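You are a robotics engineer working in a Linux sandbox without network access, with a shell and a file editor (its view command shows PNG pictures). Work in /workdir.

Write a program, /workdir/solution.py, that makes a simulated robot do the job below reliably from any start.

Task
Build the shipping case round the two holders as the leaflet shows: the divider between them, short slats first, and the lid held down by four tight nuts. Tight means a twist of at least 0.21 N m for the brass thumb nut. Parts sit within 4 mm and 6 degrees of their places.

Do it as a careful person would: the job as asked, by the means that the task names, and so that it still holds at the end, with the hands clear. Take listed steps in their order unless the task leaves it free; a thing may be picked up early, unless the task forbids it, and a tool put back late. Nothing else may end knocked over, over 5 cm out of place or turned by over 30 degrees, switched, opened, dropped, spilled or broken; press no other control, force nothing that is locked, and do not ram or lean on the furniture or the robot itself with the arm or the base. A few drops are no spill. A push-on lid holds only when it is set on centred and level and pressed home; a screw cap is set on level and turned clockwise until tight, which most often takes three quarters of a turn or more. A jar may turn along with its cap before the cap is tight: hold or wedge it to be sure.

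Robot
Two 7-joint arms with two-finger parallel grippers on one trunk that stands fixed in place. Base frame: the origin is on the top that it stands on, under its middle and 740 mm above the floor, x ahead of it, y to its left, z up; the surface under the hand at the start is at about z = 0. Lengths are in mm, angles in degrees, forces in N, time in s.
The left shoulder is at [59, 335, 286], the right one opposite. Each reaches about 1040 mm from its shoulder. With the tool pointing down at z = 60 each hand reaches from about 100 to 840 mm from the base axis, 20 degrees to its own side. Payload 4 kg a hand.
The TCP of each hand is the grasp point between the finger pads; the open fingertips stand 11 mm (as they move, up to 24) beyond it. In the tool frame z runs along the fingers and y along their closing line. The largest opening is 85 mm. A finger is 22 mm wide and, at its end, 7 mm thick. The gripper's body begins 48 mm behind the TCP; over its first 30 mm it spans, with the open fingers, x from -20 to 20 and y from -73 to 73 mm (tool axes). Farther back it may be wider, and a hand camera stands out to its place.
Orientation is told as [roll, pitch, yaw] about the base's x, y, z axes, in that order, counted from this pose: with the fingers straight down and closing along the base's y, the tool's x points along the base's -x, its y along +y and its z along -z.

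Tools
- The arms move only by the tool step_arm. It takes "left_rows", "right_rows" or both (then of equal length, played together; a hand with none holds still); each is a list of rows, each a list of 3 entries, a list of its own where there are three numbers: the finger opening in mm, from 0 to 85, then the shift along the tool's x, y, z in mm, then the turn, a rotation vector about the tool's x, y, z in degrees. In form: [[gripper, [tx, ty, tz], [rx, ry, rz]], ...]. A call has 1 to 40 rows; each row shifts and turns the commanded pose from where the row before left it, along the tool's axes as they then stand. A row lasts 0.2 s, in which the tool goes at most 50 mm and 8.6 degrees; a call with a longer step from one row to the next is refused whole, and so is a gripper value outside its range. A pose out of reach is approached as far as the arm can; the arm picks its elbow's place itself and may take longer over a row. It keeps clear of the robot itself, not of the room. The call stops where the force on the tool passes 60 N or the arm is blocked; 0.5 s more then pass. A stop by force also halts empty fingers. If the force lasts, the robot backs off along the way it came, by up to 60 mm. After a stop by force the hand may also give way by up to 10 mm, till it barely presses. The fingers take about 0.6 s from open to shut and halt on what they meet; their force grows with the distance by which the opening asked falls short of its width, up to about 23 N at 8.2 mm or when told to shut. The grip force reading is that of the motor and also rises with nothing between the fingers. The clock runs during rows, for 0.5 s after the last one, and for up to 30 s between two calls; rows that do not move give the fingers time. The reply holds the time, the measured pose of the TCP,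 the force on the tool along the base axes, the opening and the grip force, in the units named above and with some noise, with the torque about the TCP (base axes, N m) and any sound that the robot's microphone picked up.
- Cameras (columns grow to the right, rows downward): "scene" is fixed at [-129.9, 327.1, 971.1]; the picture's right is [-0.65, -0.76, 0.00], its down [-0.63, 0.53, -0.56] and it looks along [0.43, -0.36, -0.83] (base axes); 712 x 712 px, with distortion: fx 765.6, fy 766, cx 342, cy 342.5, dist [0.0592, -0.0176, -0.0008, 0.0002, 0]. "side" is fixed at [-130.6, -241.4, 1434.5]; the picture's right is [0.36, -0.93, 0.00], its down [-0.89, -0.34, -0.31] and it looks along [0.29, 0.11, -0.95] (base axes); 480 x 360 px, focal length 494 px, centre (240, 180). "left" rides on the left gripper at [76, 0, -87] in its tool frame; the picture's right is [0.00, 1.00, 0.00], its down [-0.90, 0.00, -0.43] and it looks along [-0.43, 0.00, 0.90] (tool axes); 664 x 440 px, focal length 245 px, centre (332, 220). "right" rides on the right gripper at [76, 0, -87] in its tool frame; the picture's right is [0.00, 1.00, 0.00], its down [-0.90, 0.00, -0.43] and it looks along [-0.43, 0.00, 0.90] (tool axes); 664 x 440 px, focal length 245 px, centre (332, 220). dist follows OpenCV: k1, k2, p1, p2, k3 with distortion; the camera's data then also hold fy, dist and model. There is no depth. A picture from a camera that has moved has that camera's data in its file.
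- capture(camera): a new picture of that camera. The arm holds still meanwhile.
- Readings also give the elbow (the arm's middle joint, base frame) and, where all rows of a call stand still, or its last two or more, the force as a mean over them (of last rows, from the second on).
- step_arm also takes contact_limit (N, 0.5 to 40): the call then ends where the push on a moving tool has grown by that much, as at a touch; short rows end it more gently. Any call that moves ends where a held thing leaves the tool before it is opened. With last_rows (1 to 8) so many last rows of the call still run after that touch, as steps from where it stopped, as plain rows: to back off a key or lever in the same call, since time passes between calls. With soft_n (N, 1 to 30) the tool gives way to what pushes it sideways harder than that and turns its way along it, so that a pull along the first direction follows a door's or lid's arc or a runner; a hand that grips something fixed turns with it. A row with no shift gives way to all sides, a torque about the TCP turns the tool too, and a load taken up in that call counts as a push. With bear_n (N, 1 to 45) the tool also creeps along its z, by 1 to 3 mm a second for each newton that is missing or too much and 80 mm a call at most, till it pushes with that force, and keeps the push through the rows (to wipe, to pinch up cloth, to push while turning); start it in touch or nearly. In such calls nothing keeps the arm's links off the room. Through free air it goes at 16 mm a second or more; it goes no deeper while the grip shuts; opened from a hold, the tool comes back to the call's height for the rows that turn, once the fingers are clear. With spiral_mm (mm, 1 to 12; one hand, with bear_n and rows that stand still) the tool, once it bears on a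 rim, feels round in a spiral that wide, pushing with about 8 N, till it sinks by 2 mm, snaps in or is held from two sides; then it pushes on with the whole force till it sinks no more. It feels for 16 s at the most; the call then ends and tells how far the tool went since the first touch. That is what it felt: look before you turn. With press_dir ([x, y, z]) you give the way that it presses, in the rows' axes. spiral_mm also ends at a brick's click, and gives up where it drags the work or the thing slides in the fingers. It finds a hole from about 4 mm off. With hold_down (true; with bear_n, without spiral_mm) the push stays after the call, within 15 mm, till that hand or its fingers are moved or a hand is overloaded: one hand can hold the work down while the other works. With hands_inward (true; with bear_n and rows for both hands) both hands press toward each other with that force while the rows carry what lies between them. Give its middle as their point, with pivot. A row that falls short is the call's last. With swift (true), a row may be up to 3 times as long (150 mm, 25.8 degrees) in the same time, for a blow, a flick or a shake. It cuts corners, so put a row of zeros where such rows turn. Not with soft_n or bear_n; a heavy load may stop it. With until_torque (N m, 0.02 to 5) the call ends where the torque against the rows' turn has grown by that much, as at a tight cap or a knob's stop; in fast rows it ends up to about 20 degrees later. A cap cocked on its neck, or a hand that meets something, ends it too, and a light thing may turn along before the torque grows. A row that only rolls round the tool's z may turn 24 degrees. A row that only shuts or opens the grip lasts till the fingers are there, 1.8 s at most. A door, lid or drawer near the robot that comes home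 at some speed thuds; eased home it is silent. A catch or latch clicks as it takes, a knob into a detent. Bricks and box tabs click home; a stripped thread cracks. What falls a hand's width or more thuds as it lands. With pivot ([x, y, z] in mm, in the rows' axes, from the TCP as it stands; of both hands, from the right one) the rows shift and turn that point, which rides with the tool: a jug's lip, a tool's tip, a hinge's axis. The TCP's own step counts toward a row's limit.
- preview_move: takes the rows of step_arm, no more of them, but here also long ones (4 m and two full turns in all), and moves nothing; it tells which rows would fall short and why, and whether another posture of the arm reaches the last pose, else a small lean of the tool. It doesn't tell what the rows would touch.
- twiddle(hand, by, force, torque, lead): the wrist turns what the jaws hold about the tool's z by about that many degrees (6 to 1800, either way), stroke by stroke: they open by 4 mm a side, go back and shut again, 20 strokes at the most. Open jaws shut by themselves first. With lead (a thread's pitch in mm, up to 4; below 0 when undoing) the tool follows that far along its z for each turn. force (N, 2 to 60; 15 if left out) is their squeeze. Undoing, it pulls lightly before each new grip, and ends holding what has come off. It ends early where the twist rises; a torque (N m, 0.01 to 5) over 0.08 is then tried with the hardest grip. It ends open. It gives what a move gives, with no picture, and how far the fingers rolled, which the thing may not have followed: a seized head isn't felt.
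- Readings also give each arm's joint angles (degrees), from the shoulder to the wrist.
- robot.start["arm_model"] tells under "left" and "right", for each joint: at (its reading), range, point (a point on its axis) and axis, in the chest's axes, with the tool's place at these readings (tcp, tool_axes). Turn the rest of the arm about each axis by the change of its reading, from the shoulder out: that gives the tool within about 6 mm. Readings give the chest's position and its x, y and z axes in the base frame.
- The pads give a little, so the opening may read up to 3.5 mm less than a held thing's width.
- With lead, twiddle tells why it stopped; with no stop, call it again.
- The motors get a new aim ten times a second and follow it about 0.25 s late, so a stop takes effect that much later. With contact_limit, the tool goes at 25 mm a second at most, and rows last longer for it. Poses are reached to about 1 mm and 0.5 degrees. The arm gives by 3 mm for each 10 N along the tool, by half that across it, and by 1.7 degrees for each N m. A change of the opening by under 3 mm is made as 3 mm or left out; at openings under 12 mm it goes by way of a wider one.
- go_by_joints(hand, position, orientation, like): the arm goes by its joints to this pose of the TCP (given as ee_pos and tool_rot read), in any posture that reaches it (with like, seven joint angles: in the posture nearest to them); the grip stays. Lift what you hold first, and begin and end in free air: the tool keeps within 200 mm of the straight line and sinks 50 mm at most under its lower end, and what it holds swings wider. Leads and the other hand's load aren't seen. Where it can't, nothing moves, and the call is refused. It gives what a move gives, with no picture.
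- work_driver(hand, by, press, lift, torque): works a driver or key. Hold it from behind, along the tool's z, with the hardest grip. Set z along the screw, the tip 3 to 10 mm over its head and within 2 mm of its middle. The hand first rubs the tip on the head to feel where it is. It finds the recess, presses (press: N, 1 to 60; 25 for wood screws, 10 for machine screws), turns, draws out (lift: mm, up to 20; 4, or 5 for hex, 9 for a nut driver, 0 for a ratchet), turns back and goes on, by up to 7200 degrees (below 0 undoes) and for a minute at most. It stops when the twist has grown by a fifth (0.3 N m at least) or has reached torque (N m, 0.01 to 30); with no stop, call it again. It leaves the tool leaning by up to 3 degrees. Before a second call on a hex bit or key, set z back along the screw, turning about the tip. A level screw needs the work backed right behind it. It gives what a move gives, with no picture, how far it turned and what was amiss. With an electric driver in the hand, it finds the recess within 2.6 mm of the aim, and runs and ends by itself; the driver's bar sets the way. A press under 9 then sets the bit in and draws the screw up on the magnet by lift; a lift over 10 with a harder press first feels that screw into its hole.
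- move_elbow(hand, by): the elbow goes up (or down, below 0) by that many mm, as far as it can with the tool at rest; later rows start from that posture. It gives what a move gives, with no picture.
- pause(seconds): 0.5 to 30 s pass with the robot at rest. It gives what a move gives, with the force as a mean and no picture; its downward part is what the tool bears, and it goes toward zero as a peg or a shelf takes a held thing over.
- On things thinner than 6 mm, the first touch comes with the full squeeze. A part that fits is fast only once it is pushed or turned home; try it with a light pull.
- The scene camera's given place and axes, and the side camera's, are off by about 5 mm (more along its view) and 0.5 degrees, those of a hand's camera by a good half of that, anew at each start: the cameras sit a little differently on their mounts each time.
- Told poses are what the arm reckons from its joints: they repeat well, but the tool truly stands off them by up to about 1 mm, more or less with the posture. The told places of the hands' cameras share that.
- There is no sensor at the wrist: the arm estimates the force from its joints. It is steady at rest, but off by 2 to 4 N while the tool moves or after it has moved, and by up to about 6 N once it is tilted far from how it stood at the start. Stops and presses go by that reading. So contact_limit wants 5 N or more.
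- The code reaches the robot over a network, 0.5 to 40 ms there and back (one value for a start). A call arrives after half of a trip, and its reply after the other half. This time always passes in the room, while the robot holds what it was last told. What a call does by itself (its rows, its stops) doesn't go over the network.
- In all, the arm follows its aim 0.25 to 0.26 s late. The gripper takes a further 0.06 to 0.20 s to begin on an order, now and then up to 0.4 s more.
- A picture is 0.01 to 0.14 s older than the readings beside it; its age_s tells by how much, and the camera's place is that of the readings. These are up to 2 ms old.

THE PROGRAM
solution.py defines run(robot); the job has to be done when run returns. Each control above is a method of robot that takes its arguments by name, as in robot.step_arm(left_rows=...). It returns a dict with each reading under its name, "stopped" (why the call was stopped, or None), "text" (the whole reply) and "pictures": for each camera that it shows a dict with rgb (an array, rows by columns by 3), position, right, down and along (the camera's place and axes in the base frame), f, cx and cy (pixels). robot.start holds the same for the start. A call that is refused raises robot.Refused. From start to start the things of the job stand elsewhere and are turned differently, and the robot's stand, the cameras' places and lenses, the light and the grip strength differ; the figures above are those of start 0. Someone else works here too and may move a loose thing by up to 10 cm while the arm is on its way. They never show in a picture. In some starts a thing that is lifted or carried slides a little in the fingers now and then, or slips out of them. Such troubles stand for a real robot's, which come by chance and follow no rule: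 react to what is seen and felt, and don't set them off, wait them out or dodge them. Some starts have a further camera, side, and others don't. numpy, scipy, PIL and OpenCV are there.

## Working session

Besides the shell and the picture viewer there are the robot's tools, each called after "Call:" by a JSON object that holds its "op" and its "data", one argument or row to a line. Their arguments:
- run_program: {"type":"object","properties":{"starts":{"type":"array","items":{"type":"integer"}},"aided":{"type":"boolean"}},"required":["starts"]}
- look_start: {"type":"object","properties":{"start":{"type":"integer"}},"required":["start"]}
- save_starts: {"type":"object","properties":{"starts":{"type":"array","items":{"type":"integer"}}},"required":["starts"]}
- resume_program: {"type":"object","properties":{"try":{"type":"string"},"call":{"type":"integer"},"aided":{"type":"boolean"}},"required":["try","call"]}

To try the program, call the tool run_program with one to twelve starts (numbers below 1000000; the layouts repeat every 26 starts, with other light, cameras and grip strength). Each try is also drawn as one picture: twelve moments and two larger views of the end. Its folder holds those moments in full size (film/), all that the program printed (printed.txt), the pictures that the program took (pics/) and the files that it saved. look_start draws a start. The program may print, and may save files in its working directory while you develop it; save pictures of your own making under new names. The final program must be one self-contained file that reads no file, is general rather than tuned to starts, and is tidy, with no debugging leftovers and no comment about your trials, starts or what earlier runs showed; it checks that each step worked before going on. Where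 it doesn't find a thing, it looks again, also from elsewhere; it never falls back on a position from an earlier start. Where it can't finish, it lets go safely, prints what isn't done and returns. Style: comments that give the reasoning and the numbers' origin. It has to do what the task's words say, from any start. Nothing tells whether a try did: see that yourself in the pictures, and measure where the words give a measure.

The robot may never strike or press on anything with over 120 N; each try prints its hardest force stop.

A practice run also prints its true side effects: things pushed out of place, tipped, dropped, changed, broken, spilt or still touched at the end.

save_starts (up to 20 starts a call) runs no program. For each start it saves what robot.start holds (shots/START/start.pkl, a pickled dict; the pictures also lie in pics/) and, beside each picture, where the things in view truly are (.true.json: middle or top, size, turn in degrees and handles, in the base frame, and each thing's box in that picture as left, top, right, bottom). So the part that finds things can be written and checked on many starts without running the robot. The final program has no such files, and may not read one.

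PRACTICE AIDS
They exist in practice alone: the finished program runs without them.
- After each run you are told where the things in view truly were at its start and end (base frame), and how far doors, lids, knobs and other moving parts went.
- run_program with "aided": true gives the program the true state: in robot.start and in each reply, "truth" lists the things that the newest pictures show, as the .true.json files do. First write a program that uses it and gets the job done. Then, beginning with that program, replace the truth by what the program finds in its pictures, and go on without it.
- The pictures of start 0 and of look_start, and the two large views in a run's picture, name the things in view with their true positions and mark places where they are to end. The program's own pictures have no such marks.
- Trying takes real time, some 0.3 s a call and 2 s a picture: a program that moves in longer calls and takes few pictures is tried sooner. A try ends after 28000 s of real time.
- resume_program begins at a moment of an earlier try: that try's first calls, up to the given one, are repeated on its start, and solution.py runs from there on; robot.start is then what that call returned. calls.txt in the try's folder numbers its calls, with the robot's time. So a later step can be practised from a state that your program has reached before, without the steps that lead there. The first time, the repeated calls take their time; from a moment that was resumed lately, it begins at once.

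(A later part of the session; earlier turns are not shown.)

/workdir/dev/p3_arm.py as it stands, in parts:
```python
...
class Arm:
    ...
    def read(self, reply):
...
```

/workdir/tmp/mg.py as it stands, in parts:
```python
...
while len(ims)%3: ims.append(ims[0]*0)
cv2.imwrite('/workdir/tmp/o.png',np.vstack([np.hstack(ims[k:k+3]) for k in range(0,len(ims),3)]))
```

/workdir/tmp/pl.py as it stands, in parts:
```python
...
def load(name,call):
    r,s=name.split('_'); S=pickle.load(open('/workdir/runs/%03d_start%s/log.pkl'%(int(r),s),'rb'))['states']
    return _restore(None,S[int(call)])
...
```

Call:
{"op": "run_program", "data": {
  "starts": [208,209,210,211,212,213,214,215,216,217,218,219]
}}

```text
start 208: the program ran to its end; ended at 1469 s after 1038 calls; force stops 0; side effects: none; picture: runs/074_start208/film.png
truly, at the start (base frame, mm): case floor middle [405.0, -110.0, 99.0], turned -90.0 degrees; short slat middle [205.0, -292.0, 14.0], turned -1.0 degrees; short slat middle [253.0, -347.0, 14.0], turned -5.0 degrees; long slat middle [268.0, 66.0, 14.0], turned 3.0 degrees; long slat middle [286.0, 114.0, 14.0], turned 4.0 degrees; short slat middle [203.0, -402.0, 14.0], turned 2.0 degrees; short slat middle [236.0, -457.0, 14.0], turned 0.0 degrees; long slat middle [287.0, 173.0, 14.0], turned 3.0 degrees; long slat middle [267.0, 223.0, 14.0], turned -5.0 degrees; short slat middle [251.0, -497.0, 14.0], turned -3.0 degrees; short slat middle [219.0, -556.0, 14.0], turned 4.0 degrees; long slat middle [286.0, 276.0, 14.0], turned 3.0 degrees; long slat middle [319.0, 362.0, 14.0], turned 21.0 degrees; waxed holder middle [407.0, -343.0, 79.0], turned -84.0 degrees; waxed holder middle [484.0, -476.0, 79.0], turned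 -85.0 degrees; card divider middle [467.0, 181.0, 76.0], turned -104.0 degrees
truly, at the end (base frame, mm): case floor middle [404.0, -108.0, 99.0], turned -91.0 degrees; short slat middle [402.0, -211.0, 25.0], turned 0.0 degrees; short slat middle [406.0, -5.0, 25.0], turned -1.0 degrees; long slat middle [342.0, -107.0, 160.0], turned 89.0 degrees; long slat middle [466.0, -108.0, 160.0], turned 89.0 degrees; short slat middle [406.0, -5.0, 79.0], turned 179.0 degrees; short slat middle [406.0, -6.0, 133.0], turned -1.0 degrees; long slat middle [342.0, -108.0, 106.0], turned 89.0 degrees; long slat middle [467.0, -108.0, 106.0], turned 89.0 degrees; short slat middle [402.0, -212.0, 133.0], turned -1.0 degrees; short slat middle [402.0, -211.0, 79.0], turned -1.0 degrees; long slat middle [343.0, -108.0, 52.0], turned 89.0 degrees; long slat middle [467.0, -109.0, 52.0], turned 89.0 degrees; waxed holder middle [403.0, -61.0, 91.0], turned -91.0 degrees; waxed holder middle [401.0, -155.0, 91.0], turned -91.0 degrees; card divider middle [404.0, -109.0, 82.0], turned 179.0 degrees
The divider stands 0.3 mm from the middle.
A nut stands fast at 0.76 N m, 0.0 mm from its seat.
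A nut stands fast at 0.69 N m, -0.1 mm from its seat.
A nut stands fast at 0.71 N m, 0.7 mm from its seat.
A nut stands fast at 0.76 N m, 1.1 mm from its seat.
A nut stands fast at 0.70 N m, 0.4 mm from its seat.
A nut stands fast at 0.65 N m, 0.1 mm from its seat.
A nut stands fast at 0.59 N m, 0.7 mm from its seat.
The case is built and its four nuts are tight.

start 209: the program ran to its end; ended at 1592 s after 1159 calls; force stops 0; side effects: none; picture: runs/074_start209/film.png
truly, at the start (base frame, mm): case floor middle [398.0, 6.0, 99.0], turned -87.0 degrees; short slat middle [204.0, -176.0, 14.0], turned -19.0 degrees; short slat middle [248.0, -253.0, 14.0], turned 1.0 degrees; long slat middle [225.0, 176.0, 14.0], turned -2.0 degrees; long slat middle [275.0, 231.0, 14.0], turned -3.0 degrees; short slat middle [238.0, -294.0, 14.0], turned 4.0 degrees; short slat middle [218.0, -345.0, 14.0], turned -1.0 degrees; long slat middle [306.0, 272.0, 14.0], turned -1.0 degrees; long slat middle [272.0, 323.0, 14.0], turned 0.0 degrees; short slat middle [213.0, -386.0, 14.0], turned 0.0 degrees; short slat middle [198.0, -449.0, 14.0], turned -13.0 degrees; long slat middle [281.0, 372.0, 14.0], turned 0.0 degrees; long slat middle [203.0, 422.0, 14.0], turned 5.0 degrees; waxed holder middle [407.0, -243.0, 79.0], turned -76.0 degrees; waxed holder middle [532.0, -362.0, 79.0], turned -93.0 degrees; card divider middle [468.0, 262.0, 76.0], turned -87.0 degrees
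truly, at the end (base frame, mm): case floor middle [398.0, 10.0, 99.0], turned -87.0 degrees; short slat middle [393.0, 113.0, 25.0], turned -177.0 degrees; short slat middle [404.0, -94.0, 25.0], turned 3.0 degrees; long slat middle [460.0, 14.0, 160.0], turned 93.0 degrees; long slat middle [460.0, 13.0, 106.0], turned 93.0 degrees; short slat middle [393.0, 112.0, 79.0], turned -177.0 degrees; short slat middle [393.0, 114.0, 133.0], turned -177.0 degrees; long slat middle [336.0, 6.0, 106.0], turned 93.0 degrees; long slat middle [461.0, 13.0, 52.0], turned 93.0 degrees; short slat middle [404.0, -92.0, 133.0], turned -177.0 degrees; short slat middle [404.0, -94.0, 79.0], turned 3.0 degrees; long slat middle [337.0, 8.0, 52.0], turned 93.0 degrees; long slat middle [336.0, 6.0, 160.0], turned 93.0 degrees; waxed holder middle [400.0, -37.0, 91.0], turned -87.0 degrees; waxed holder middle [396.0, 57.0, 91.0], turned -87.0 degrees; card divider middle [398.0, 10.0, 82.0], turned 3.0 degrees
The divider stands 0.3 mm from the middle.
Looking again: the long slat isn't where it was.
A nut stands fast at 0.38 N m, 0.2 mm from its seat.
A nut stands fast at 0.41 N m, 0.4 mm from its seat.
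A nut stands fast at 0.44 N m, 0.1 mm from its seat.
A nut stands fast at 0.61 N m, 0.1 mm from its seat.
A nut stands fast at 0.41 N m, 0.3 mm from its seat.
A nut stands fast at 0.43 N m, 0.2 mm from its seat.
A nut stands fast at 0.50 N m, 0.6 mm from its seat.
The case is built and its four nuts are tight.

start 210: the program ran to its end; ended at 1572 s after 1157 calls; force stops 0; side effects: none; picture: runs/074_start210/film.png
truly, at the start (base frame, mm): case floor middle [405.0, 90.0, 99.0], turned -90.0 degrees; short slat middle [210.0, -51.0, 14.0], turned -7.0 degrees; short slat middle [238.0, -124.0, 14.0], turned 22.0 degrees; long slat middle [263.0, 288.0, 14.0], turned 1.0 degrees; long slat middle [299.0, 332.0, 14.0], turned -3.0 degrees; short slat middle [252.0, -193.0, 14.0], turned 0.0 degrees; short slat middle [182.0, -244.0, 14.0], turned -2.0 degrees; long slat middle [305.0, 376.0, 14.0], turned 0.0 degrees; long slat middle [287.0, 416.0, 14.0], turned -1.0 degrees; short slat middle [241.0, -294.0, 14.0], turned -2.0 degrees; short slat middle [264.0, -373.0, 14.0], turned -17.0 degrees; long slat middle [300.0, 476.0, 14.0], turned 5.0 degrees; long slat middle [258.0, 551.0, 14.0], turned -3.0 degrees; waxed holder middle [430.0, -144.0, 79.0], turned -94.0 degrees; waxed holder middle [442.0, -270.0, 79.0], turned -99.0 degrees; card divider middle [456.0, 351.0, 76.0], turned -90.0 degrees
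truly, at the end (base frame, mm): case floor middle [405.0, 93.0, 99.0], turned -91.0 degrees; short slat middle [406.0, 195.0, 25.0], turned 179.0 degrees; short slat middle [403.0, -9.0, 79.0], turned -1.0 degrees; long slat middle [467.0, 92.0, 52.0], turned 88.0 degrees; long slat middle [342.0, 95.0, 52.0], turned 89.0 degrees; short slat middle [402.0, -10.0, 25.0], turned -1.0 degrees; short slat middle [402.0, -9.0, 133.0], turned 179.0 degrees; long slat middle [468.0, 92.0, 106.0], turned 89.0 degrees; long slat middle [342.0, 95.0, 106.0], turned 89.0 degrees; short slat middle [407.0, 196.0, 133.0], turned 179.0 degrees; short slat middle [408.0, 195.0, 79.0], turned 179.0 degrees; long slat middle [467.0, 92.0, 160.0], turned 88.0 degrees; long slat middle [342.0, 94.0, 160.0], turned -92.0 degrees; waxed holder middle [405.0, 138.0, 91.0], turned -91.0 degrees; waxed holder middle [404.0, 45.0, 91.0], turned -91.0 degrees; card divider middle [405.0, 92.0, 82.0], turned -1.0 degrees
The divider stands 0.6 mm from the middle.
A nut stands fast at 0.46 N m, -1.0 mm from its seat.
A nut stands fast at 0.60 N m, 0.1 mm from its seat.
A nut stands fast at 0.67 N m, -0.3 mm from its seat.
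A nut stands fast at 0.74 N m, -0.3 mm from its seat.
A nut stands fast at 0.53 N m, -0.8 mm from its seat.
A nut stands fast at 0.69 N m, -0.6 mm from its seat.
A nut stands fast at 0.61 N m, -0.2 mm from its seat.
The case is built and its four nuts are tight.

start 211: the program ran to its end; ended at 1893 s after 1399 calls; force stops 0; side effects: none; picture: runs/074_start211/film.png
truly, at the start (base frame, mm): case floor middle [400.0, -25.0, 99.0], turned -88.0 degrees; short slat middle [282.0, -198.0, 14.0], turned 0.0 degrees; short slat middle [265.0, -248.0, 14.0], turned 2.0 degrees; long slat middle [305.0, 166.0, 14.0], turned 9.0 degrees; long slat middle [312.0, 221.0, 14.0], turned 1.0 degrees; short slat middle [261.0, -300.0, 14.0], turned 4.0 degrees; short slat middle [265.0, -355.0, 14.0], turned 1.0 degrees; long slat middle [270.0, 258.0, 14.0], turned -1.0 degrees; long slat middle [248.0, 331.0, 14.0], turned -2.0 degrees; short slat middle [253.0, -401.0, 14.0], turned 0.0 degrees; short slat middle [192.0, -463.0, 14.0], turned 20.0 degrees; long slat middle [300.0, 371.0, 14.0], turned 0.0 degrees; long slat middle [226.0, 422.0, 14.0], turned -2.0 degrees; waxed holder middle [427.0, -237.0, 79.0], turned -92.0 degrees; waxed holder middle [440.0, -357.0, 79.0], turned -65.0 degrees; card divider middle [471.0, 265.0, 76.0], turned -75.0 degrees
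truly, at the end (base frame, mm): case floor middle [399.0, -22.0, 99.0], turned -90.0 degrees; short slat middle [398.0, 81.0, 25.0], turned -180.0 degrees; short slat middle [400.0, -126.0, 25.0], turned 0.0 degrees; long slat middle [462.0, -21.0, 52.0], turned 90.0 degrees; long slat middle [338.0, -22.0, 106.0], turned 90.0 degrees; short slat middle [399.0, 82.0, 79.0], turned -180.0 degrees; short slat middle [398.0, -125.0, 79.0], turned 0.0 degrees; long slat middle [462.0, -21.0, 160.0], turned 90.0 degrees; long slat middle [337.0, -21.0, 52.0], turned 90.0 degrees; short slat middle [399.0, 82.0, 133.0], turned -180.0 degrees; short slat middle [399.0, -124.0, 133.0], turned 180.0 degrees; long slat middle [462.0, -21.0, 106.0], turned 90.0 degrees; long slat middle [337.0, -21.0, 160.0], turned 90.0 degrees; waxed holder middle [398.0, 24.0, 91.0], turned -89.0 degrees; waxed holder middle [399.0, -69.0, 91.0], turned -90.0 degrees; card divider middle [399.0, -21.0, 82.0], turned 0.0 degrees
The divider stands 0.0 mm from the middle.
Looking again: the long slat slipped out of the fingers.
Looking again: the long slat slipped out of the fingers.
A nut stands fast at 0.47 N m, -0.5 mm from its seat.
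A nut stands fast at 0.67 N m, -0.4 mm from its seat.
A nut stands fast at 0.69 N m, -1.7 mm from its seat.
A nut stands fast at 0.54 N m, -1.3 mm from its seat.
A nut stands fast at 0.58 N m, -0.1 mm from its seat.
A nut stands fast at 0.62 N m, -0.6 mm from its seat.
A nut stands fast at 0.71 N m, -1.6 mm from its seat.
The case is built and its four nuts are tight.

start 212: the program ran to its end; ended at 1568 s after 1132 calls; force stops 0; side effects: none; picture: runs/074_start212/film.png
truly, at the start (base frame, mm): case floor middle [405.0, -60.0, 99.0], turned -90.0 degrees; short slat middle [241.0, -255.0, 14.0], turned 3.0 degrees; short slat middle [206.0, -301.0, 14.0], turned 2.0 degrees; long slat middle [263.0, 86.0, 14.0], turned -1.0 degrees; long slat middle [297.0, 155.0, 14.0], turned -12.0 degrees; short slat middle [207.0, -345.0, 14.0], turned 4.0 degrees; short slat middle [252.0, -392.0, 14.0], turned 0.0 degrees; long slat middle [300.0, 223.0, 14.0], turned 0.0 degrees; long slat middle [239.0, 276.0, 14.0], turned -2.0 degrees; short slat middle [236.0, -429.0, 14.0], turned 3.0 degrees; short slat middle [194.0, -496.0, 14.0], turned -12.0 degrees; long slat middle [272.0, 328.0, 14.0], turned -1.0 degrees; long slat middle [330.0, 406.0, 14.0], turned -5.0 degrees; waxed holder middle [408.0, -236.0, 79.0], turned -88.0 degrees; waxed holder middle [401.0, -405.0, 79.0], turned -105.0 degrees; card divider middle [515.0, 220.0, 76.0], turned -65.0 degrees
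truly, at the end (base frame, mm): case floor middle [405.0, -56.0, 99.0], turned -91.0 degrees; short slat middle [405.0, 46.0, 25.0], turned 179.0 degrees; short slat middle [404.0, -160.0, 25.0], turned -1.0 degrees; long slat middle [342.0, -54.0, 160.0], turned 89.0 degrees; long slat middle [342.0, -54.0, 52.0], turned 90.0 degrees; short slat middle [406.0, 47.0, 79.0], turned 179.0 degrees; short slat middle [404.0, -160.0, 79.0], turned -1.0 degrees; long slat middle [467.0, -57.0, 52.0], turned 89.0 degrees; long slat middle [466.0, -57.0, 106.0], turned 89.0 degrees; short slat middle [407.0, 48.0, 133.0], turned 179.0 degrees; short slat middle [404.0, -159.0, 133.0], turned -1.0 degrees; long slat middle [343.0, -55.0, 106.0], turned 89.0 degrees; long slat middle [467.0, -56.0, 160.0], turned 89.0 degrees; waxed holder middle [406.0, -9.0, 91.0], turned -91.0 degrees; waxed holder middle [404.0, -102.0, 91.0], turned -90.0 degrees; card divider middle [404.0, -56.0, 82.0], turned -1.0 degrees
The divider stands 0.0 mm from the middle.
A nut stands fast at 0.46 N m, 0.3 mm from its seat.
A nut stands fast at 0.47 N m, -0.4 mm from its seat.
A nut stands fast at 0.44 N m, 0.3 mm from its seat.
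A nut stands fast at 0.35 N m, 0.3 mm from its seat.
A nut stands fast at 0.30 N m, -0.0 mm from its seat.
A nut stands fast at 0.49 N m, 0.1 mm from its seat.
A nut stands fast at 0.54 N m, 0.5 mm from its seat.
The case is built and its four nuts are tight.

start 213: the program ran to its end; ended at 1678 s after 1277 calls; force stops 0; side effects: none; picture: runs/074_start213/film.png
truly, at the start (base frame, mm): case floor middle [405.0, -10.0, 99.0], turned -90.0 degrees; short slat middle [222.0, -173.0, 14.0], turned 12.0 degrees; short slat middle [251.0, -258.0, 14.0], turned 1.0 degrees; long slat middle [307.0, 177.0, 14.0], turned -1.0 degrees; long slat middle [290.0, 224.0, 14.0], turned -6.0 degrees; short slat middle [245.0, -302.0, 14.0], turned -1.0 degrees; short slat middle [225.0, -344.0, 14.0], turned 5.0 degrees; long slat middle [259.0, 277.0, 14.0], turned -1.0 degrees; long slat middle [313.0, 323.0, 14.0], turned 1.0 degrees; short slat middle [268.0, -400.0, 14.0], turned -3.0 degrees; short slat middle [205.0, -471.0, 14.0], turned 1.0 degrees; long slat middle [247.0, 364.0, 14.0], turned -3.0 degrees; long slat middle [289.0, 439.0, 14.0], turned -2.0 degrees; waxed holder middle [412.0, -218.0, 79.0], turned -17.0 degrees; waxed holder middle [506.0, -378.0, 79.0], turned -90.0 degrees; card divider middle [479.0, 255.0, 76.0], turned -111.0 degrees
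truly, at the end (base frame, mm): case floor middle [404.0, -8.0, 99.0], turned -92.0 degrees; short slat middle [409.0, 94.0, 25.0], turned 178.0 degrees; short slat middle [400.0, -110.0, 25.0], turned -3.0 degrees; long slat middle [342.0, -6.0, 52.0], turned 87.0 degrees; long slat middle [465.0, -10.0, 52.0], turned 88.0 degrees; short slat middle [400.0, -111.0, 79.0], turned -2.0 degrees; short slat middle [407.0, 96.0, 133.0], turned 178.0 degrees; long slat middle [466.0, -9.0, 106.0], turned 88.0 degrees; long slat middle [466.0, -9.0, 160.0], turned 88.0 degrees; short slat middle [407.0, 96.0, 79.0], turned 178.0 degrees; short slat middle [399.0, -110.0, 133.0], turned 178.0 degrees; long slat middle [341.0, -6.0, 106.0], turned 88.0 degrees; long slat middle [342.0, -5.0, 160.0], turned 88.0 degrees; waxed holder middle [403.0, -53.0, 91.0], turned 88.0 degrees; waxed holder middle [406.0, 39.0, 91.0], turned -92.0 degrees; card divider middle [403.0, -7.0, 82.0], turned 178.0 degrees
The divider stands 0.3 mm from the middle.
Looking again: the short slat isn't where it was.
A nut stands fast at 0.75 N m, -0.4 mm from its seat.
A nut stands fast at 0.51 N m, 0.5 mm from its seat.
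A nut stands fast at 0.55 N m, -0.9 mm from its seat.
A nut stands fast at 0.73 N m, -0.9 mm from its seat.
A nut stands fast at 0.66 N m, 0.0 mm from its seat.
A nut stands fast at 0.68 N m, 0.1 mm from its seat.
A nut stands fast at 0.74 N m, -0.4 mm from its seat.
The case is built and its four nuts are tight.

start 214: the program ran to its end; ended at 1701 s after 1289 calls; force stops 0; side effects: none; picture: runs/074_start214/film.png
truly, at the start (base frame, mm): case floor middle [405.0, -10.0, 99.0], turned -90.0 degrees; short slat middle [224.0, -192.0, 14.0], turned -10.0 degrees; short slat middle [234.0, -246.0, 14.0], turned 3.0 degrees; long slat middle [216.0, 152.0, 14.0], turned -7.0 degrees; long slat middle [299.0, 220.0, 14.0], turned -3.0 degrees; short slat middle [226.0, -299.0, 14.0], turned -2.0 degrees; short slat middle [209.0, -351.0, 14.0], turned -1.0 degrees; long slat middle [220.0, 268.0, 14.0], turned 0.0 degrees; long slat middle [250.0, 322.0, 14.0], turned 4.0 degrees; short slat middle [230.0, -393.0, 14.0], turned 1.0 degrees; short slat middle [249.0, -461.0, 14.0], turned -4.0 degrees; long slat middle [315.0, 384.0, 14.0], turned -1.0 degrees; long slat middle [371.0, 475.0, 14.0], turned 1.0 degrees; waxed holder middle [420.0, -242.0, 79.0], turned -64.0 degrees; waxed holder middle [450.0, -378.0, 79.0], turned -90.0 degrees; card divider middle [461.0, 262.0, 76.0], turned -88.0 degrees
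truly, at the end (base frame, mm): case floor middle [405.0, -7.0, 99.0], turned -92.0 degrees; short slat middle [409.0, 96.0, 25.0], turned 177.0 degrees; short slat middle [401.0, -110.0, 25.0], turned -2.0 degrees; long slat middle [467.0, -9.0, 52.0], turned 88.0 degrees; long slat middle [342.0, -5.0, 52.0], turned 88.0 degrees; short slat middle [409.0, 96.0, 79.0], turned 178.0 degrees; short slat middle [409.0, 97.0, 133.0], turned 178.0 degrees; long slat middle [344.0, -3.0, 106.0], turned 88.0 degrees; long slat middle [467.0, -9.0, 106.0], turned 88.0 degrees; short slat middle [401.0, -110.0, 79.0], turned -2.0 degrees; short slat middle [401.0, -110.0, 133.0], turned -2.0 degrees; long slat middle [468.0, -8.0, 160.0], turned 88.0 degrees; long slat middle [343.0, -3.0, 160.0], turned -92.0 degrees; waxed holder middle [402.0, -54.0, 91.0], turned -92.0 degrees; waxed holder middle [406.0, 41.0, 91.0], turned -92.0 degrees; card divider middle [405.0, -7.0, 82.0], turned 178.0 degrees
The divider stands 0.5 mm from the middle.
A nut stands fast at 0.62 N m, -0.4 mm from its seat.
A nut stands fast at 0.66 N m, -0.0 mm from its seat.
A nut stands fast at 0.73 N m, -0.1 mm from its seat.
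A nut stands fast at 0.57 N m, 0.4 mm from its seat.
A nut stands fast at 0.68 N m, -0.4 mm from its seat.
A nut stands fast at 0.63 N m, -1.2 mm from its seat.
A nut stands fast at 0.57 N m, 0.1 mm from its seat.
The case is built and its four nuts are tight.

start 215: the program ran to its end; ended at 1597 s after 1159 calls; force stops 0; side effects: none; picture: runs/074_start215/film.png
truly, at the start (base frame, mm): case floor middle [405.0, -60.0, 99.0], turned -90.0 degrees; short slat middle [226.0, -231.0, 14.0], turned 0.0 degrees; short slat middle [199.0, -289.0, 14.0], turned -2.0 degrees; long slat middle [268.0, 132.0, 14.0], turned 3.0 degrees; long slat middle [300.0, 174.0, 14.0], turned 0.0 degrees; short slat middle [214.0, -345.0, 14.0], turned -2.0 degrees; short slat middle [241.0, -400.0, 14.0], turned 3.0 degrees; long slat middle [268.0, 227.0, 14.0], turned -3.0 degrees; long slat middle [288.0, 276.0, 14.0], turned 0.0 degrees; short slat middle [213.0, -447.0, 14.0], turned 6.0 degrees; short slat middle [262.0, -533.0, 14.0], turned -2.0 degrees; long slat middle [280.0, 328.0, 14.0], turned 1.0 degrees; long slat middle [237.0, 389.0, 14.0], turned 11.0 degrees; waxed holder middle [404.0, -270.0, 79.0], turned -102.0 degrees; waxed holder middle [516.0, -396.0, 79.0], turned -115.0 degrees; card divider middle [459.0, 204.0, 76.0], turned -94.0 degrees
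truly, at the end (base frame, mm): case floor middle [407.0, -56.0, 99.0], turned -91.0 degrees; short slat middle [409.0, 48.0, 25.0], turned 179.0 degrees; short slat middle [410.0, 46.0, 79.0], turned 179.0 degrees; long slat middle [468.0, -57.0, 160.0], turned 88.0 degrees; long slat middle [344.0, -54.0, 160.0], turned 89.0 degrees; short slat middle [405.0, -159.0, 25.0], turned -1.0 degrees; short slat middle [404.0, -160.0, 79.0], turned -1.0 degrees; long slat middle [468.0, -57.0, 52.0], turned 89.0 degrees; long slat middle [346.0, -54.0, 52.0], turned 89.0 degrees; short slat middle [403.0, -158.0, 133.0], turned -2.0 degrees; short slat middle [410.0, 47.0, 133.0], turned -2.0 degrees; long slat middle [469.0, -57.0, 106.0], turned 88.0 degrees; long slat middle [345.0, -54.0, 106.0], turned 88.0 degrees; waxed holder middle [407.0, -9.0, 91.0], turned -91.0 degrees; waxed holder middle [405.0, -102.0, 91.0], turned -91.0 degrees; card divider middle [406.0, -56.0, 82.0], turned -1.0 degrees
The divider stands 0.5 mm from the middle.
A nut stands fast at 0.59 N m, 1.9 mm from its seat.
A nut stands fast at 0.71 N m, 1.8 mm from its seat.
A nut stands fast at 0.70 N m, -0.0 mm from its seat.
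A nut stands fast at 0.59 N m, -0.1 mm from its seat.
A nut stands fast at 0.46 N m, 2.5 mm from its seat.
A nut stands fast at 0.51 N m, 1.3 mm from its seat.
A nut stands fast at 0.66 N m, -0.7 mm from its seat.
The case is built and its four nuts are tight.

start 216: the program ran to its end; ended at 1580 s after 1172 calls; force stops 0; side effects: none; picture: runs/074_start216/film.png
truly, at the start (base frame, mm): case floor middle [405.0, -10.0, 99.0], turned -90.0 degrees; short slat middle [190.0, -185.0, 14.0], turned 3.0 degrees; short slat middle [225.0, -235.0, 14.0], turned 4.0 degrees; long slat middle [273.0, 165.0, 14.0], turned 12.0 degrees; long slat middle [310.0, 226.0, 14.0], turned 0.0 degrees; short slat middle [230.0, -301.0, 14.0], turned 5.0 degrees; short slat middle [262.0, -345.0, 14.0], turned 0.0 degrees; long slat middle [298.0, 274.0, 14.0], turned -4.0 degrees; long slat middle [282.0, 320.0, 14.0], turned 1.0 degrees; short slat middle [180.0, -391.0, 14.0], turned -7.0 degrees; short slat middle [280.0, -484.0, 14.0], turned 10.0 degrees; long slat middle [276.0, 380.0, 14.0], turned 1.0 degrees; long slat middle [293.0, 468.0, 14.0], turned -5.0 degrees; waxed holder middle [416.0, -251.0, 79.0], turned -86.0 degrees; waxed holder middle [550.0, -376.0, 79.0], turned -116.0 degrees; card divider middle [468.0, 263.0, 76.0], turned -94.0 degrees
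truly, at the end (base frame, mm): case floor middle [404.0, -9.0, 99.0], turned -91.0 degrees; short slat middle [407.0, 95.0, 79.0], turned 179.0 degrees; short slat middle [406.0, 92.0, 25.0], turned 179.0 degrees; long slat middle [467.0, -10.0, 52.0], turned 89.0 degrees; long slat middle [342.0, -7.0, 52.0], turned 89.0 degrees; short slat middle [404.0, -113.0, 79.0], turned 0.0 degrees; short slat middle [403.0, -112.0, 25.0], turned -1.0 degrees; long slat middle [467.0, -11.0, 106.0], turned 89.0 degrees; long slat middle [343.0, -8.0, 106.0], turned 89.0 degrees; short slat middle [407.0, 94.0, 133.0], turned 178.0 degrees; long slat middle [467.0, -11.0, 160.0], turned 89.0 degrees; long slat middle [342.0, -7.0, 160.0], turned 89.0 degrees; waxed holder middle [406.0, 37.0, 91.0], turned -91.0 degrees; waxed holder middle [405.0, -57.0, 91.0], turned -91.0 degrees; card divider middle [405.0, -10.0, 82.0], turned 179.0 degrees; case lid middle [404.0, -10.0, 189.0], turned -91.0 degrees
The divider stands 0.2 mm from the middle.
A nut stands fast at 0.77 N m, -0.0 mm from its seat.
A nut stands fast at 0.62 N m, -0.5 mm from its seat.
A nut stands fast at 0.71 N m, -1.0 mm from its seat.
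A nut stands fast at 0.65 N m, -0.6 mm from its seat.
A nut stands fast at 0.67 N m, -0.3 mm from its seat.
A nut stands fast at 0.69 N m, -0.6 mm from its seat.
A nut stands fast at 0.68 N m, -0.7 mm from its seat.
The case is built and its four nuts are tight.

start 217: the program ran to its end; ended at 1701 s after 1249 calls; force stops 0; side effects: none; picture: runs/074_start217/film.png
truly, at the start (base frame, mm): case floor middle [405.0, 90.0, 99.0], turned -90.0 degrees; short slat middle [198.0, -64.0, 14.0], turned -7.0 degrees; short slat middle [269.0, -144.0, 14.0], turned -4.0 degrees; long slat middle [306.0, 276.0, 14.0], turned -3.0 degrees; long slat middle [257.0, 326.0, 14.0], turned 0.0 degrees; short slat middle [214.0, -187.0, 14.0], turned -3.0 degrees; short slat middle [190.0, -240.0, 14.0], turned 1.0 degrees; long slat middle [269.0, 379.0, 14.0], turned -2.0 degrees; long slat middle [288.0, 427.0, 14.0], turned -3.0 degrees; short slat middle [278.0, -291.0, 14.0], turned -4.0 degrees; short slat middle [227.0, -344.0, 14.0], turned -6.0 degrees; long slat middle [253.0, 481.0, 14.0], turned -3.0 degrees; long slat middle [255.0, 555.0, 14.0], turned -6.0 degrees; waxed holder middle [427.0, -139.0, 79.0], turned -95.0 degrees; waxed holder middle [495.0, -250.0, 79.0], turned -95.0 degrees; card divider middle [537.0, 339.0, 76.0], turned -60.0 degrees
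truly, at the end (base frame, mm): case floor middle [405.0, 92.0, 99.0], turned -91.0 degrees; short slat middle [406.0, 196.0, 25.0], turned 179.0 degrees; short slat middle [407.0, 195.0, 79.0], turned 178.0 degrees; long slat middle [467.0, 92.0, 52.0], turned 89.0 degrees; long slat middle [342.0, 93.0, 52.0], turned 89.0 degrees; short slat middle [402.0, -11.0, 79.0], turned -1.0 degrees; short slat middle [401.0, -10.0, 133.0], turned 178.0 degrees; long slat middle [466.0, 91.0, 106.0], turned 89.0 degrees; long slat middle [343.0, 94.0, 106.0], turned 89.0 degrees; short slat middle [402.0, -10.0, 25.0], turned -1.0 degrees; short slat middle [406.0, 195.0, 133.0], turned 179.0 degrees; long slat middle [342.0, 94.0, 160.0], turned 89.0 degrees; long slat middle [467.0, 91.0, 160.0], turned -91.0 degrees; waxed holder middle [405.0, 139.0, 91.0], turned -91.0 degrees; waxed holder middle [404.0, 46.0, 91.0], turned -91.0 degrees; card divider middle [405.0, 92.0, 82.0], turned -1.0 degrees
The divider stands 0.4 mm from the middle.
Looking again: the short slat isn't where it was.
A nut stands fast at 0.42 N m, -0.5 mm from its seat.
A nut stands fast at 0.58 N m, -0.4 mm from its seat.
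A nut stands fast at 0.62 N m, -1.3 mm from its seat.
A nut stands fast at 0.48 N m, -1.6 mm from its seat.
A nut stands fast at 0.59 N m, -0.3 mm from its seat.
A nut stands fast at 0.57 N m, -0.4 mm from its seat.
A nut stands fast at 0.48 N m, -1.8 mm from its seat.
The case is built and its four nuts are tight.

start 218: the program ran to its end; ended at 1594 s after 1133 calls; force stops 0; side effects: none; picture: runs/074_start218/film.png
truly, at the start (base frame, mm): case floor middle [405.0, -110.0, 99.0], turned -90.0 degrees; short slat middle [292.0, -272.0, 14.0], turned 0.0 degrees; short slat middle [256.0, -346.0, 14.0], turned 1.0 degrees; long slat middle [223.0, 65.0, 14.0], turned 1.0 degrees; long slat middle [257.0, 126.0, 14.0], turned 5.0 degrees; short slat middle [226.0, -394.0, 14.0], turned -3.0 degrees; short slat middle [210.0, -438.0, 14.0], turned 2.0 degrees; long slat middle [300.0, 173.0, 14.0], turned 0.0 degrees; long slat middle [262.0, 217.0, 14.0], turned 1.0 degrees; short slat middle [241.0, -497.0, 14.0], turned -4.0 degrees; short slat middle [221.0, -563.0, 14.0], turned -8.0 degrees; long slat middle [290.0, 270.0, 14.0], turned -6.0 degrees; long slat middle [249.0, 351.0, 14.0], turned -10.0 degrees; waxed holder middle [404.0, -351.0, 79.0], turned -103.0 degrees; waxed holder middle [434.0, -460.0, 79.0], turned -93.0 degrees; card divider middle [433.0, 94.0, 76.0], turned -75.0 degrees
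truly, at the end (base frame, mm): case floor middle [403.0, -106.0, 99.0], turned -91.0 degrees; short slat middle [402.0, -209.0, 25.0], turned -1.0 degrees; short slat middle [406.0, -3.0, 25.0], turned -1.0 degrees; long slat middle [466.0, -108.0, 52.0], turned 89.0 degrees; long slat middle [466.0, -107.0, 106.0], turned 89.0 degrees; short slat middle [405.0, -2.0, 79.0], turned -1.0 degrees; short slat middle [406.0, -3.0, 133.0], turned -1.0 degrees; long slat middle [342.0, -104.0, 106.0], turned 89.0 degrees; long slat middle [466.0, -106.0, 160.0], turned 89.0 degrees; short slat middle [402.0, -210.0, 133.0], turned -1.0 degrees; short slat middle [402.0, -209.0, 79.0], turned -1.0 degrees; long slat middle [342.0, -104.0, 52.0], turned 89.0 degrees; long slat middle [342.0, -105.0, 160.0], turned 89.0 degrees; waxed holder middle [405.0, -59.0, 91.0], turned -92.0 degrees; waxed holder middle [403.0, -153.0, 91.0], turned -91.0 degrees; card divider middle [404.0, -107.0, 82.0], turned -1.0 degrees
The divider stands 0.2 mm from the middle.
Looking again: the holder isn't where it was.
Looking again: the short slat isn't to be seen in its place.
A nut stands fast at 0.61 N m, -0.2 mm from its seat.
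A nut stands fast at 0.66 N m, -0.1 mm from its seat.
A nut stands fast at 0.71 N m, 0.4 mm from its seat.
A nut stands fast at 0.63 N m, -0.3 mm from its seat.
A nut stands fast at 0.61 N m, -0.1 mm from its seat.
A nut stands fast at 0.53 N m, -0.3 mm from its seat.
A nut stands fast at 0.51 N m, 0.3 mm from its seat.
The case is built and its four nuts are tight.

start 219: the program ran to its end; ended at 2052 s after 1407 calls; force stops 0; side effects: none; picture: runs/074_start219/film.png
truly, at the start (base frame, mm): case floor middle [399.0, -103.0, 99.0], turned -91.0 degrees; short slat middle [212.0, -302.0, 14.0], turned 3.0 degrees; short slat middle [251.0, -352.0, 14.0], turned 4.0 degrees; long slat middle [284.0, 85.0, 14.0], turned 2.0 degrees; long slat middle [295.0, 130.0, 14.0], turned 2.0 degrees; short slat middle [252.0, -393.0, 14.0], turned 0.0 degrees; short slat middle [264.0, -455.0, 14.0], turned 2.0 degrees; long slat middle [272.0, 177.0, 14.0], turned 4.0 degrees; long slat middle [302.0, 227.0, 14.0], turned -2.0 degrees; short slat middle [268.0, -500.0, 14.0], turned -5.0 degrees; short slat middle [299.0, -542.0, 14.0], turned 0.0 degrees; long slat middle [275.0, 277.0, 14.0], turned 4.0 degrees; long slat middle [286.0, 349.0, 14.0], turned -12.0 degrees; waxed holder middle [407.0, -333.0, 79.0], turned -51.0 degrees; waxed holder middle [477.0, -472.0, 79.0], turned -94.0 degrees; card divider middle [449.0, 134.0, 76.0], turned -91.0 degrees
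truly, at the end (base frame, mm): case floor middle [398.0, -100.0, 99.0], turned -93.0 degrees; short slat middle [404.0, 3.0, 25.0], turned 177.0 degrees; short slat middle [393.0, -201.0, 25.0], turned -3.0 degrees; long slat middle [337.0, -97.0, 106.0], turned 87.0 degrees; long slat middle [459.0, -102.0, 160.0], turned 87.0 degrees; short slat middle [404.0, 4.0, 79.0], turned -3.0 degrees; short slat middle [394.0, -202.0, 79.0], turned -2.0 degrees; long slat middle [460.0, -101.0, 52.0], turned 87.0 degrees; long slat middle [336.0, -97.0, 52.0], turned 88.0 degrees; short slat middle [393.0, -201.0, 133.0], turned -3.0 degrees; short slat middle [403.0, 2.0, 133.0], turned -3.0 degrees; long slat middle [460.0, -102.0, 106.0], turned 87.0 degrees; long slat middle [337.0, -95.0, 160.0], turned 87.0 degrees; waxed holder middle [396.0, -146.0, 91.0], turned -93.0 degrees; waxed holder middle [399.0, -54.0, 91.0], turned -93.0 degrees; card divider middle [398.0, -100.0, 82.0], turned -3.0 degrees
The divider stands 0.3 mm from the middle.
Looking again: the short slat slipped out of the fingers.
Looking again: the short slat slipped out of the fingers.
A nut stands fast at 0.44 N m, 0.3 mm from its seat.
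Looking again: the nut slipped out of the fingers.
A nut stands fast at 0.53 N m, -0.2 mm from its seat.
A nut stands fast at 0.51 N m, -0.2 mm from its seat.
A nut stands fast at 0.42 N m, -0.2 mm from its seat.
A nut stands fast at 0.35 N m, 0.4 mm from its seat.
A nut stands fast at 0.67 N m, -0.2 mm from its seat.
A nut stands fast at 0.53 N m, -0.0 mm from its seat.
The case is built and its four nuts are tight.
```

```bash
cd /workdir && ls runs/074_start216/film; python3 - <<'EOF'
import glob,re,numpy as np,cv2
g=[];t=[]
for f in sorted(glob.glob('/workdir/runs/0[4-7]*/printed.txt')):
    for a,b in re.findall(r'fast at ([\d.]+) N m, (-?[\d.]+) mm',open(f).read()): g.append((float(b),f.split('/')[3])); t.append(float(a))
v=np.array([x for x,_ in g]); print(len(v),v.mean(),v.std(),sorted(g)[-14:],sorted(g)[:5]); print(np.sort(t)[:10])
ims=[]
for s in range(208,220):
    im=cv2.imread(sorted(glob.glob(f'/workdir/runs/074_start{s}/film/*.png'))[-1]); print(im.shape,end='')
    ims.append(cv2.putText(cv2.resize(im,(480,480)),str(s),(5,22),0,.7,(255,255,0),2))
cv2.imwrite('/workdir/tmp/o.png',np.vstack([np.hstack(ims[k:k+4]) for k in (0,4,8)]))
EOF
```

```text
00_0s.png
01_56s.png
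02_104s.png
03_167s.png
04_267s.png
05_372s.png
06_572s.png
07_743s.png
08_925s.png
09_1138s.png
10_1343s.png
11_1580s.png
564 -0.04414893617021276 0.7441386704081039 [(1.1, '070_start199'), (1.1, '070_start201'), (1.1, '074_start208'), (1.2, '046_start141'), (1.2, '066_start192'), (1.3, '057_start180'), (1.3, '074_start215'), (1.4, '046_start136'), (1.5, '070_start199'), (1.8, '074_start215'), (1.9, '074_start215'), (2.5, '074_start215'), (7.0, '056_start163'), (7.2, '066_start191')] [(-2.5, '056_start165'), (-2.2, '046_start143'), (-2.0, '056_start164'), (-1.9, '046_start143'), (-1.8, '056_start164')]
[0.28 0.28 0.28 0.29 0.29 0.29 0.3  0.3  0.3  0.31]
(400, 640, 3)(400, 640, 3)(400, 640, 3)(400, 640, 3)(400, 640, 3)(400, 640, 3)(400, 640, 3)(400, 640, 3)(400, 640, 3)(400, 640, 3)(400, 640, 3)(400, 640, 3)
```

View /workdir/tmp/o.png

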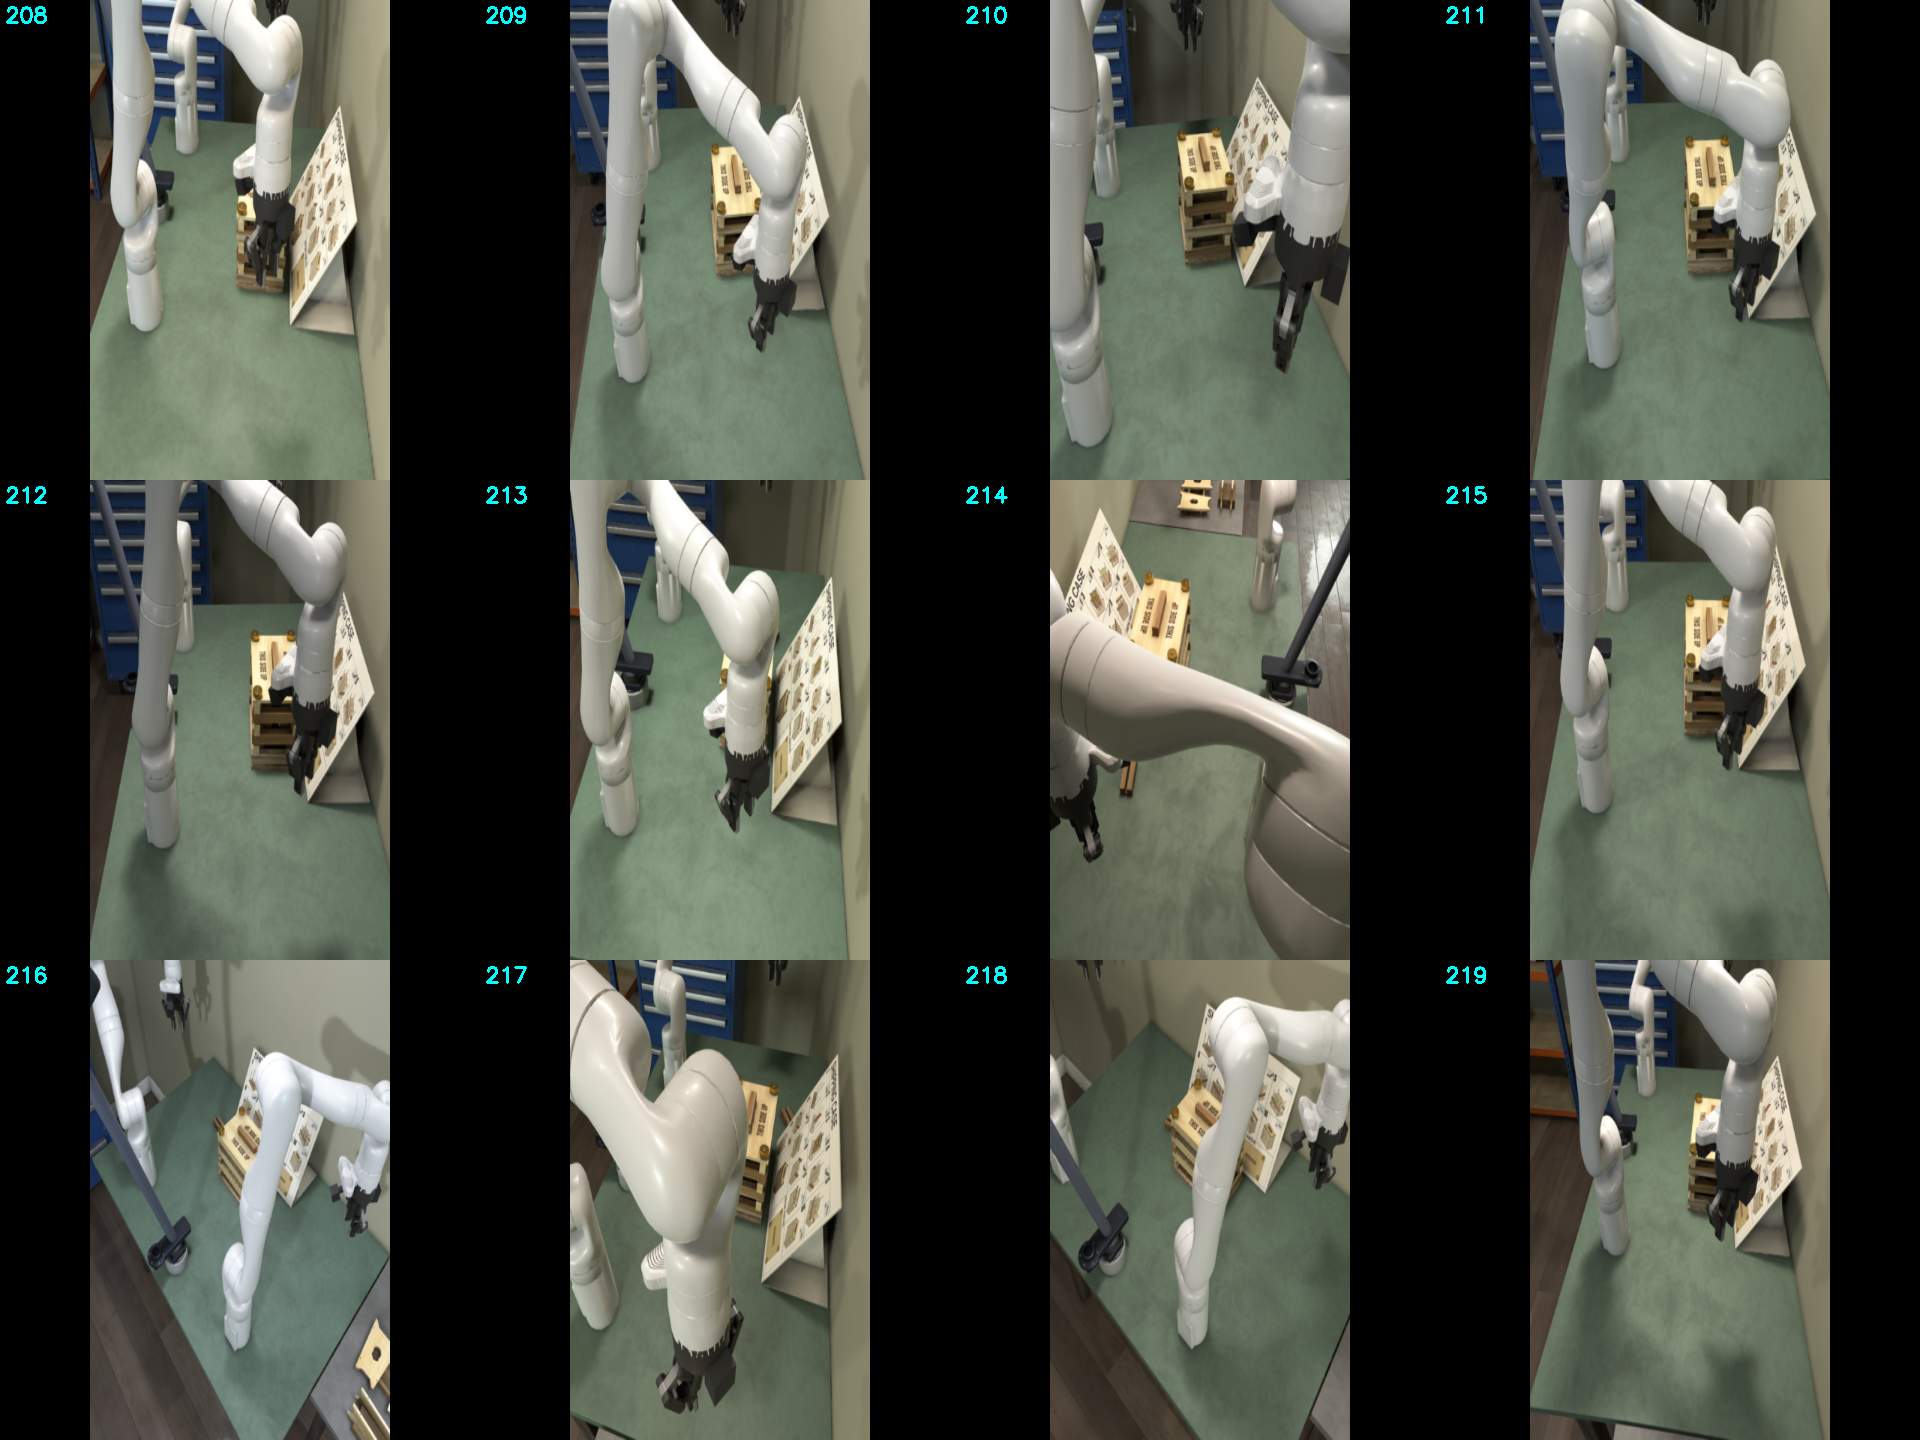

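View /workdir/runs/074_start216/film.png

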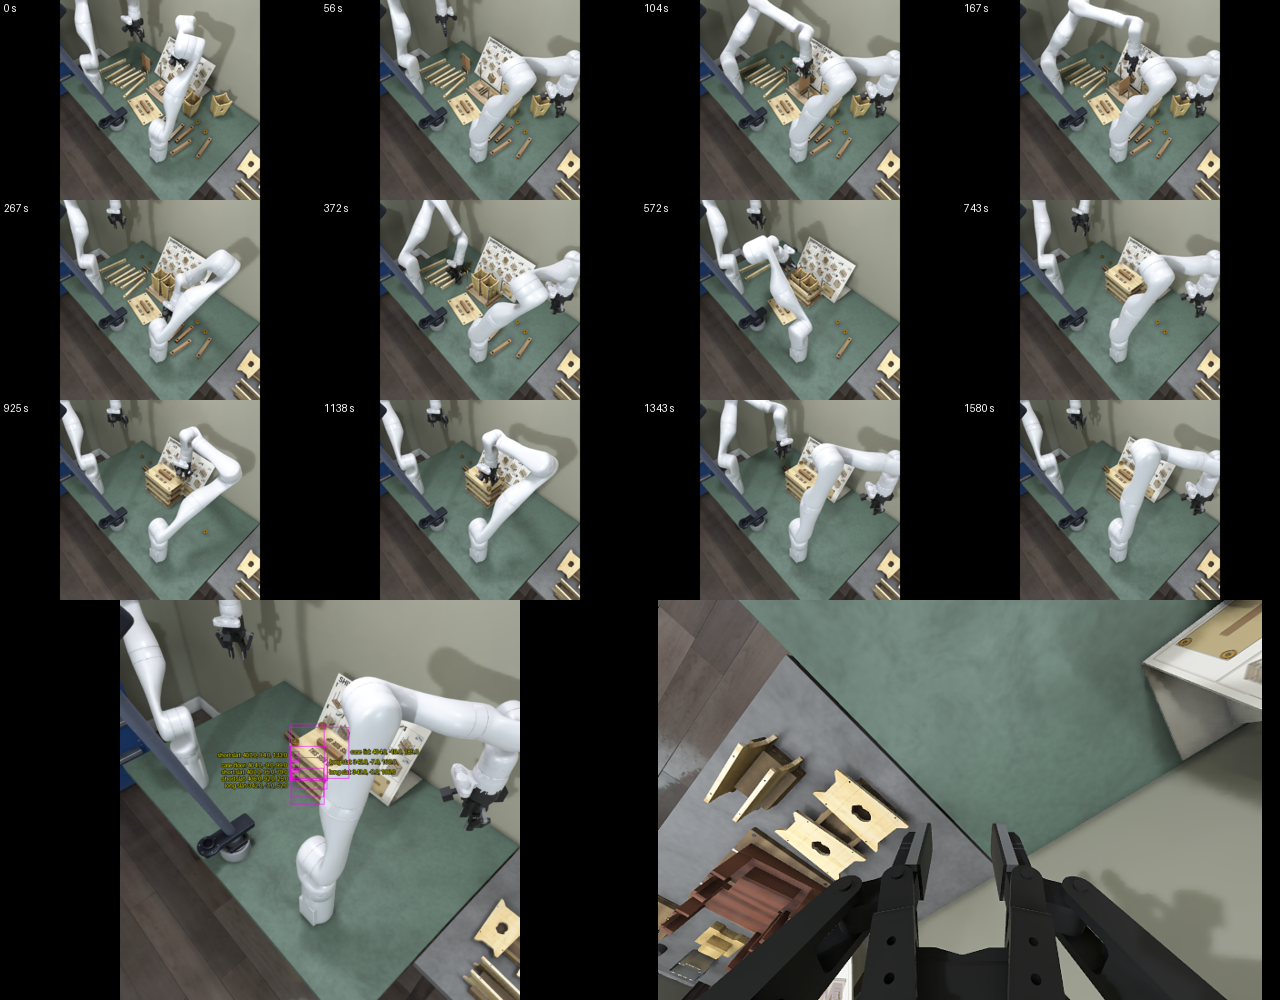

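```bash
cd /workdir && cat runs/056_start163/printed.txt runs/066_start191/printed.txt; python3 - <<'EOF'
import glob,re,numpy as np,cv2,json,os
def pics(s): return sorted([f for f in glob.glob(f'/workdir/runs/074_start{s}/pics/*.png') if not os.path.basename(f).startswith('000')],key=lambda f:int(os.path.basename(f).split('_')[0]))
def best(s,target,want,last):
    out=[]
    for f in pics(s)[-last:]:
        c=json.load(open(f[:-4]+'.json')); d=np.array(target)-c['position']; n=np.linalg.norm(d)
        z=d@c['along']; u=332+245*(d@c['right'])/z; v=220+245*(d@c['down'])/z
        if z>0 and 60<u<600 and 50<v<230: out.append((d@np.array(want)/n,f,u,v))
    return max(out)
ims=[]
for s,t,w,l in ((216,(404,-113,100),(0,1,0),75),(215,(342,-158,188),(0,1,0),30),(215,(466,-160,188),(0,1,0),70)):
    _,f,u,v=best(s,t,w,l); im=cv2.imread(f); print(f)
    k=3 if s==216 else 5
    ims.append(cv2.putText(cv2.warpAffine(im,np.array([[k,0,250-k*u],[0,k,250-k*v]]),(500,500),flags=cv2.INTER_CUBIC),'%d %s'%(s,os.path.basename(f)),(5,22),0,.7,(255,255,0),2))
row2=[]
for f in [f for f in pics(215) if 'right' in f][-8:][2::2]:
    im=cv2.imread(f); row2.append(cv2.putText(cv2.resize(im[130:330,232:432],(500,500),interpolation=cv2.INTER_CUBIC),'215 '+os.path.basename(f),(5,22),0,.7,(255,0,0),2))
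cv2.imwrite('/workdir/tmp/o.png',np.vstack([np.hstack(ims),np.hstack(row2)]))
EOF
```

```text
The divider stands 0.5 mm from the middle.
Looking again: the nut isn't where it was.
A nut stands fast at 0.41 N m, 7.0 mm from its seat.
Looking again: the nut binds before it is down.
A nut stands fast at 0.46 N m, -0.5 mm from its seat.
A nut stands fast at 0.55 N m, 0.5 mm from its seat.
A nut stands fast at 0.55 N m, -0.1 mm from its seat.
A nut stands fast at 0.43 N m, -0.0 mm from its seat.
A nut stands fast at 0.28 N m, 0.1 mm from its seat.
A nut stands fast at 0.54 N m, -1.2 mm from its seat.
A nut stands fast at 0.46 N m, -0.1 mm from its seat.
The case is built and its four nuts are tight.
The divider stands 0.0 mm from the middle.
Looking again: the lid slipped out of the fingers.
Looking again: the nut slipped out of the fingers.
A nut stands fast at 0.73 N m, 7.2 mm from its seat.
Looking again: the nut binds before it is down.
A nut stands fast at 0.60 N m, -0.0 mm from its seat.
Looking again: the nut slipped out of the fingers.
A nut stands fast at 0.66 N m, -0.1 mm from its seat.
A nut stands fast at 0.77 N m, -0.1 mm from its seat.
A nut stands fast at 0.73 N m, -0.1 mm from its seat.
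A nut stands fast at 0.45 N m, -0.0 mm from its seat.
A nut stands fast at 0.72 N m, 0.2 mm from its seat.
A nut stands fast at 0.65 N m, -0.2 mm from its seat.
The case is built and its four nuts are tight.
/workdir/runs/074_start216/pics/794_right.png
/workdir/runs/074_start215/pics/1179_right.png
/workdir/runs/074_start215/pics/757_right.png
```

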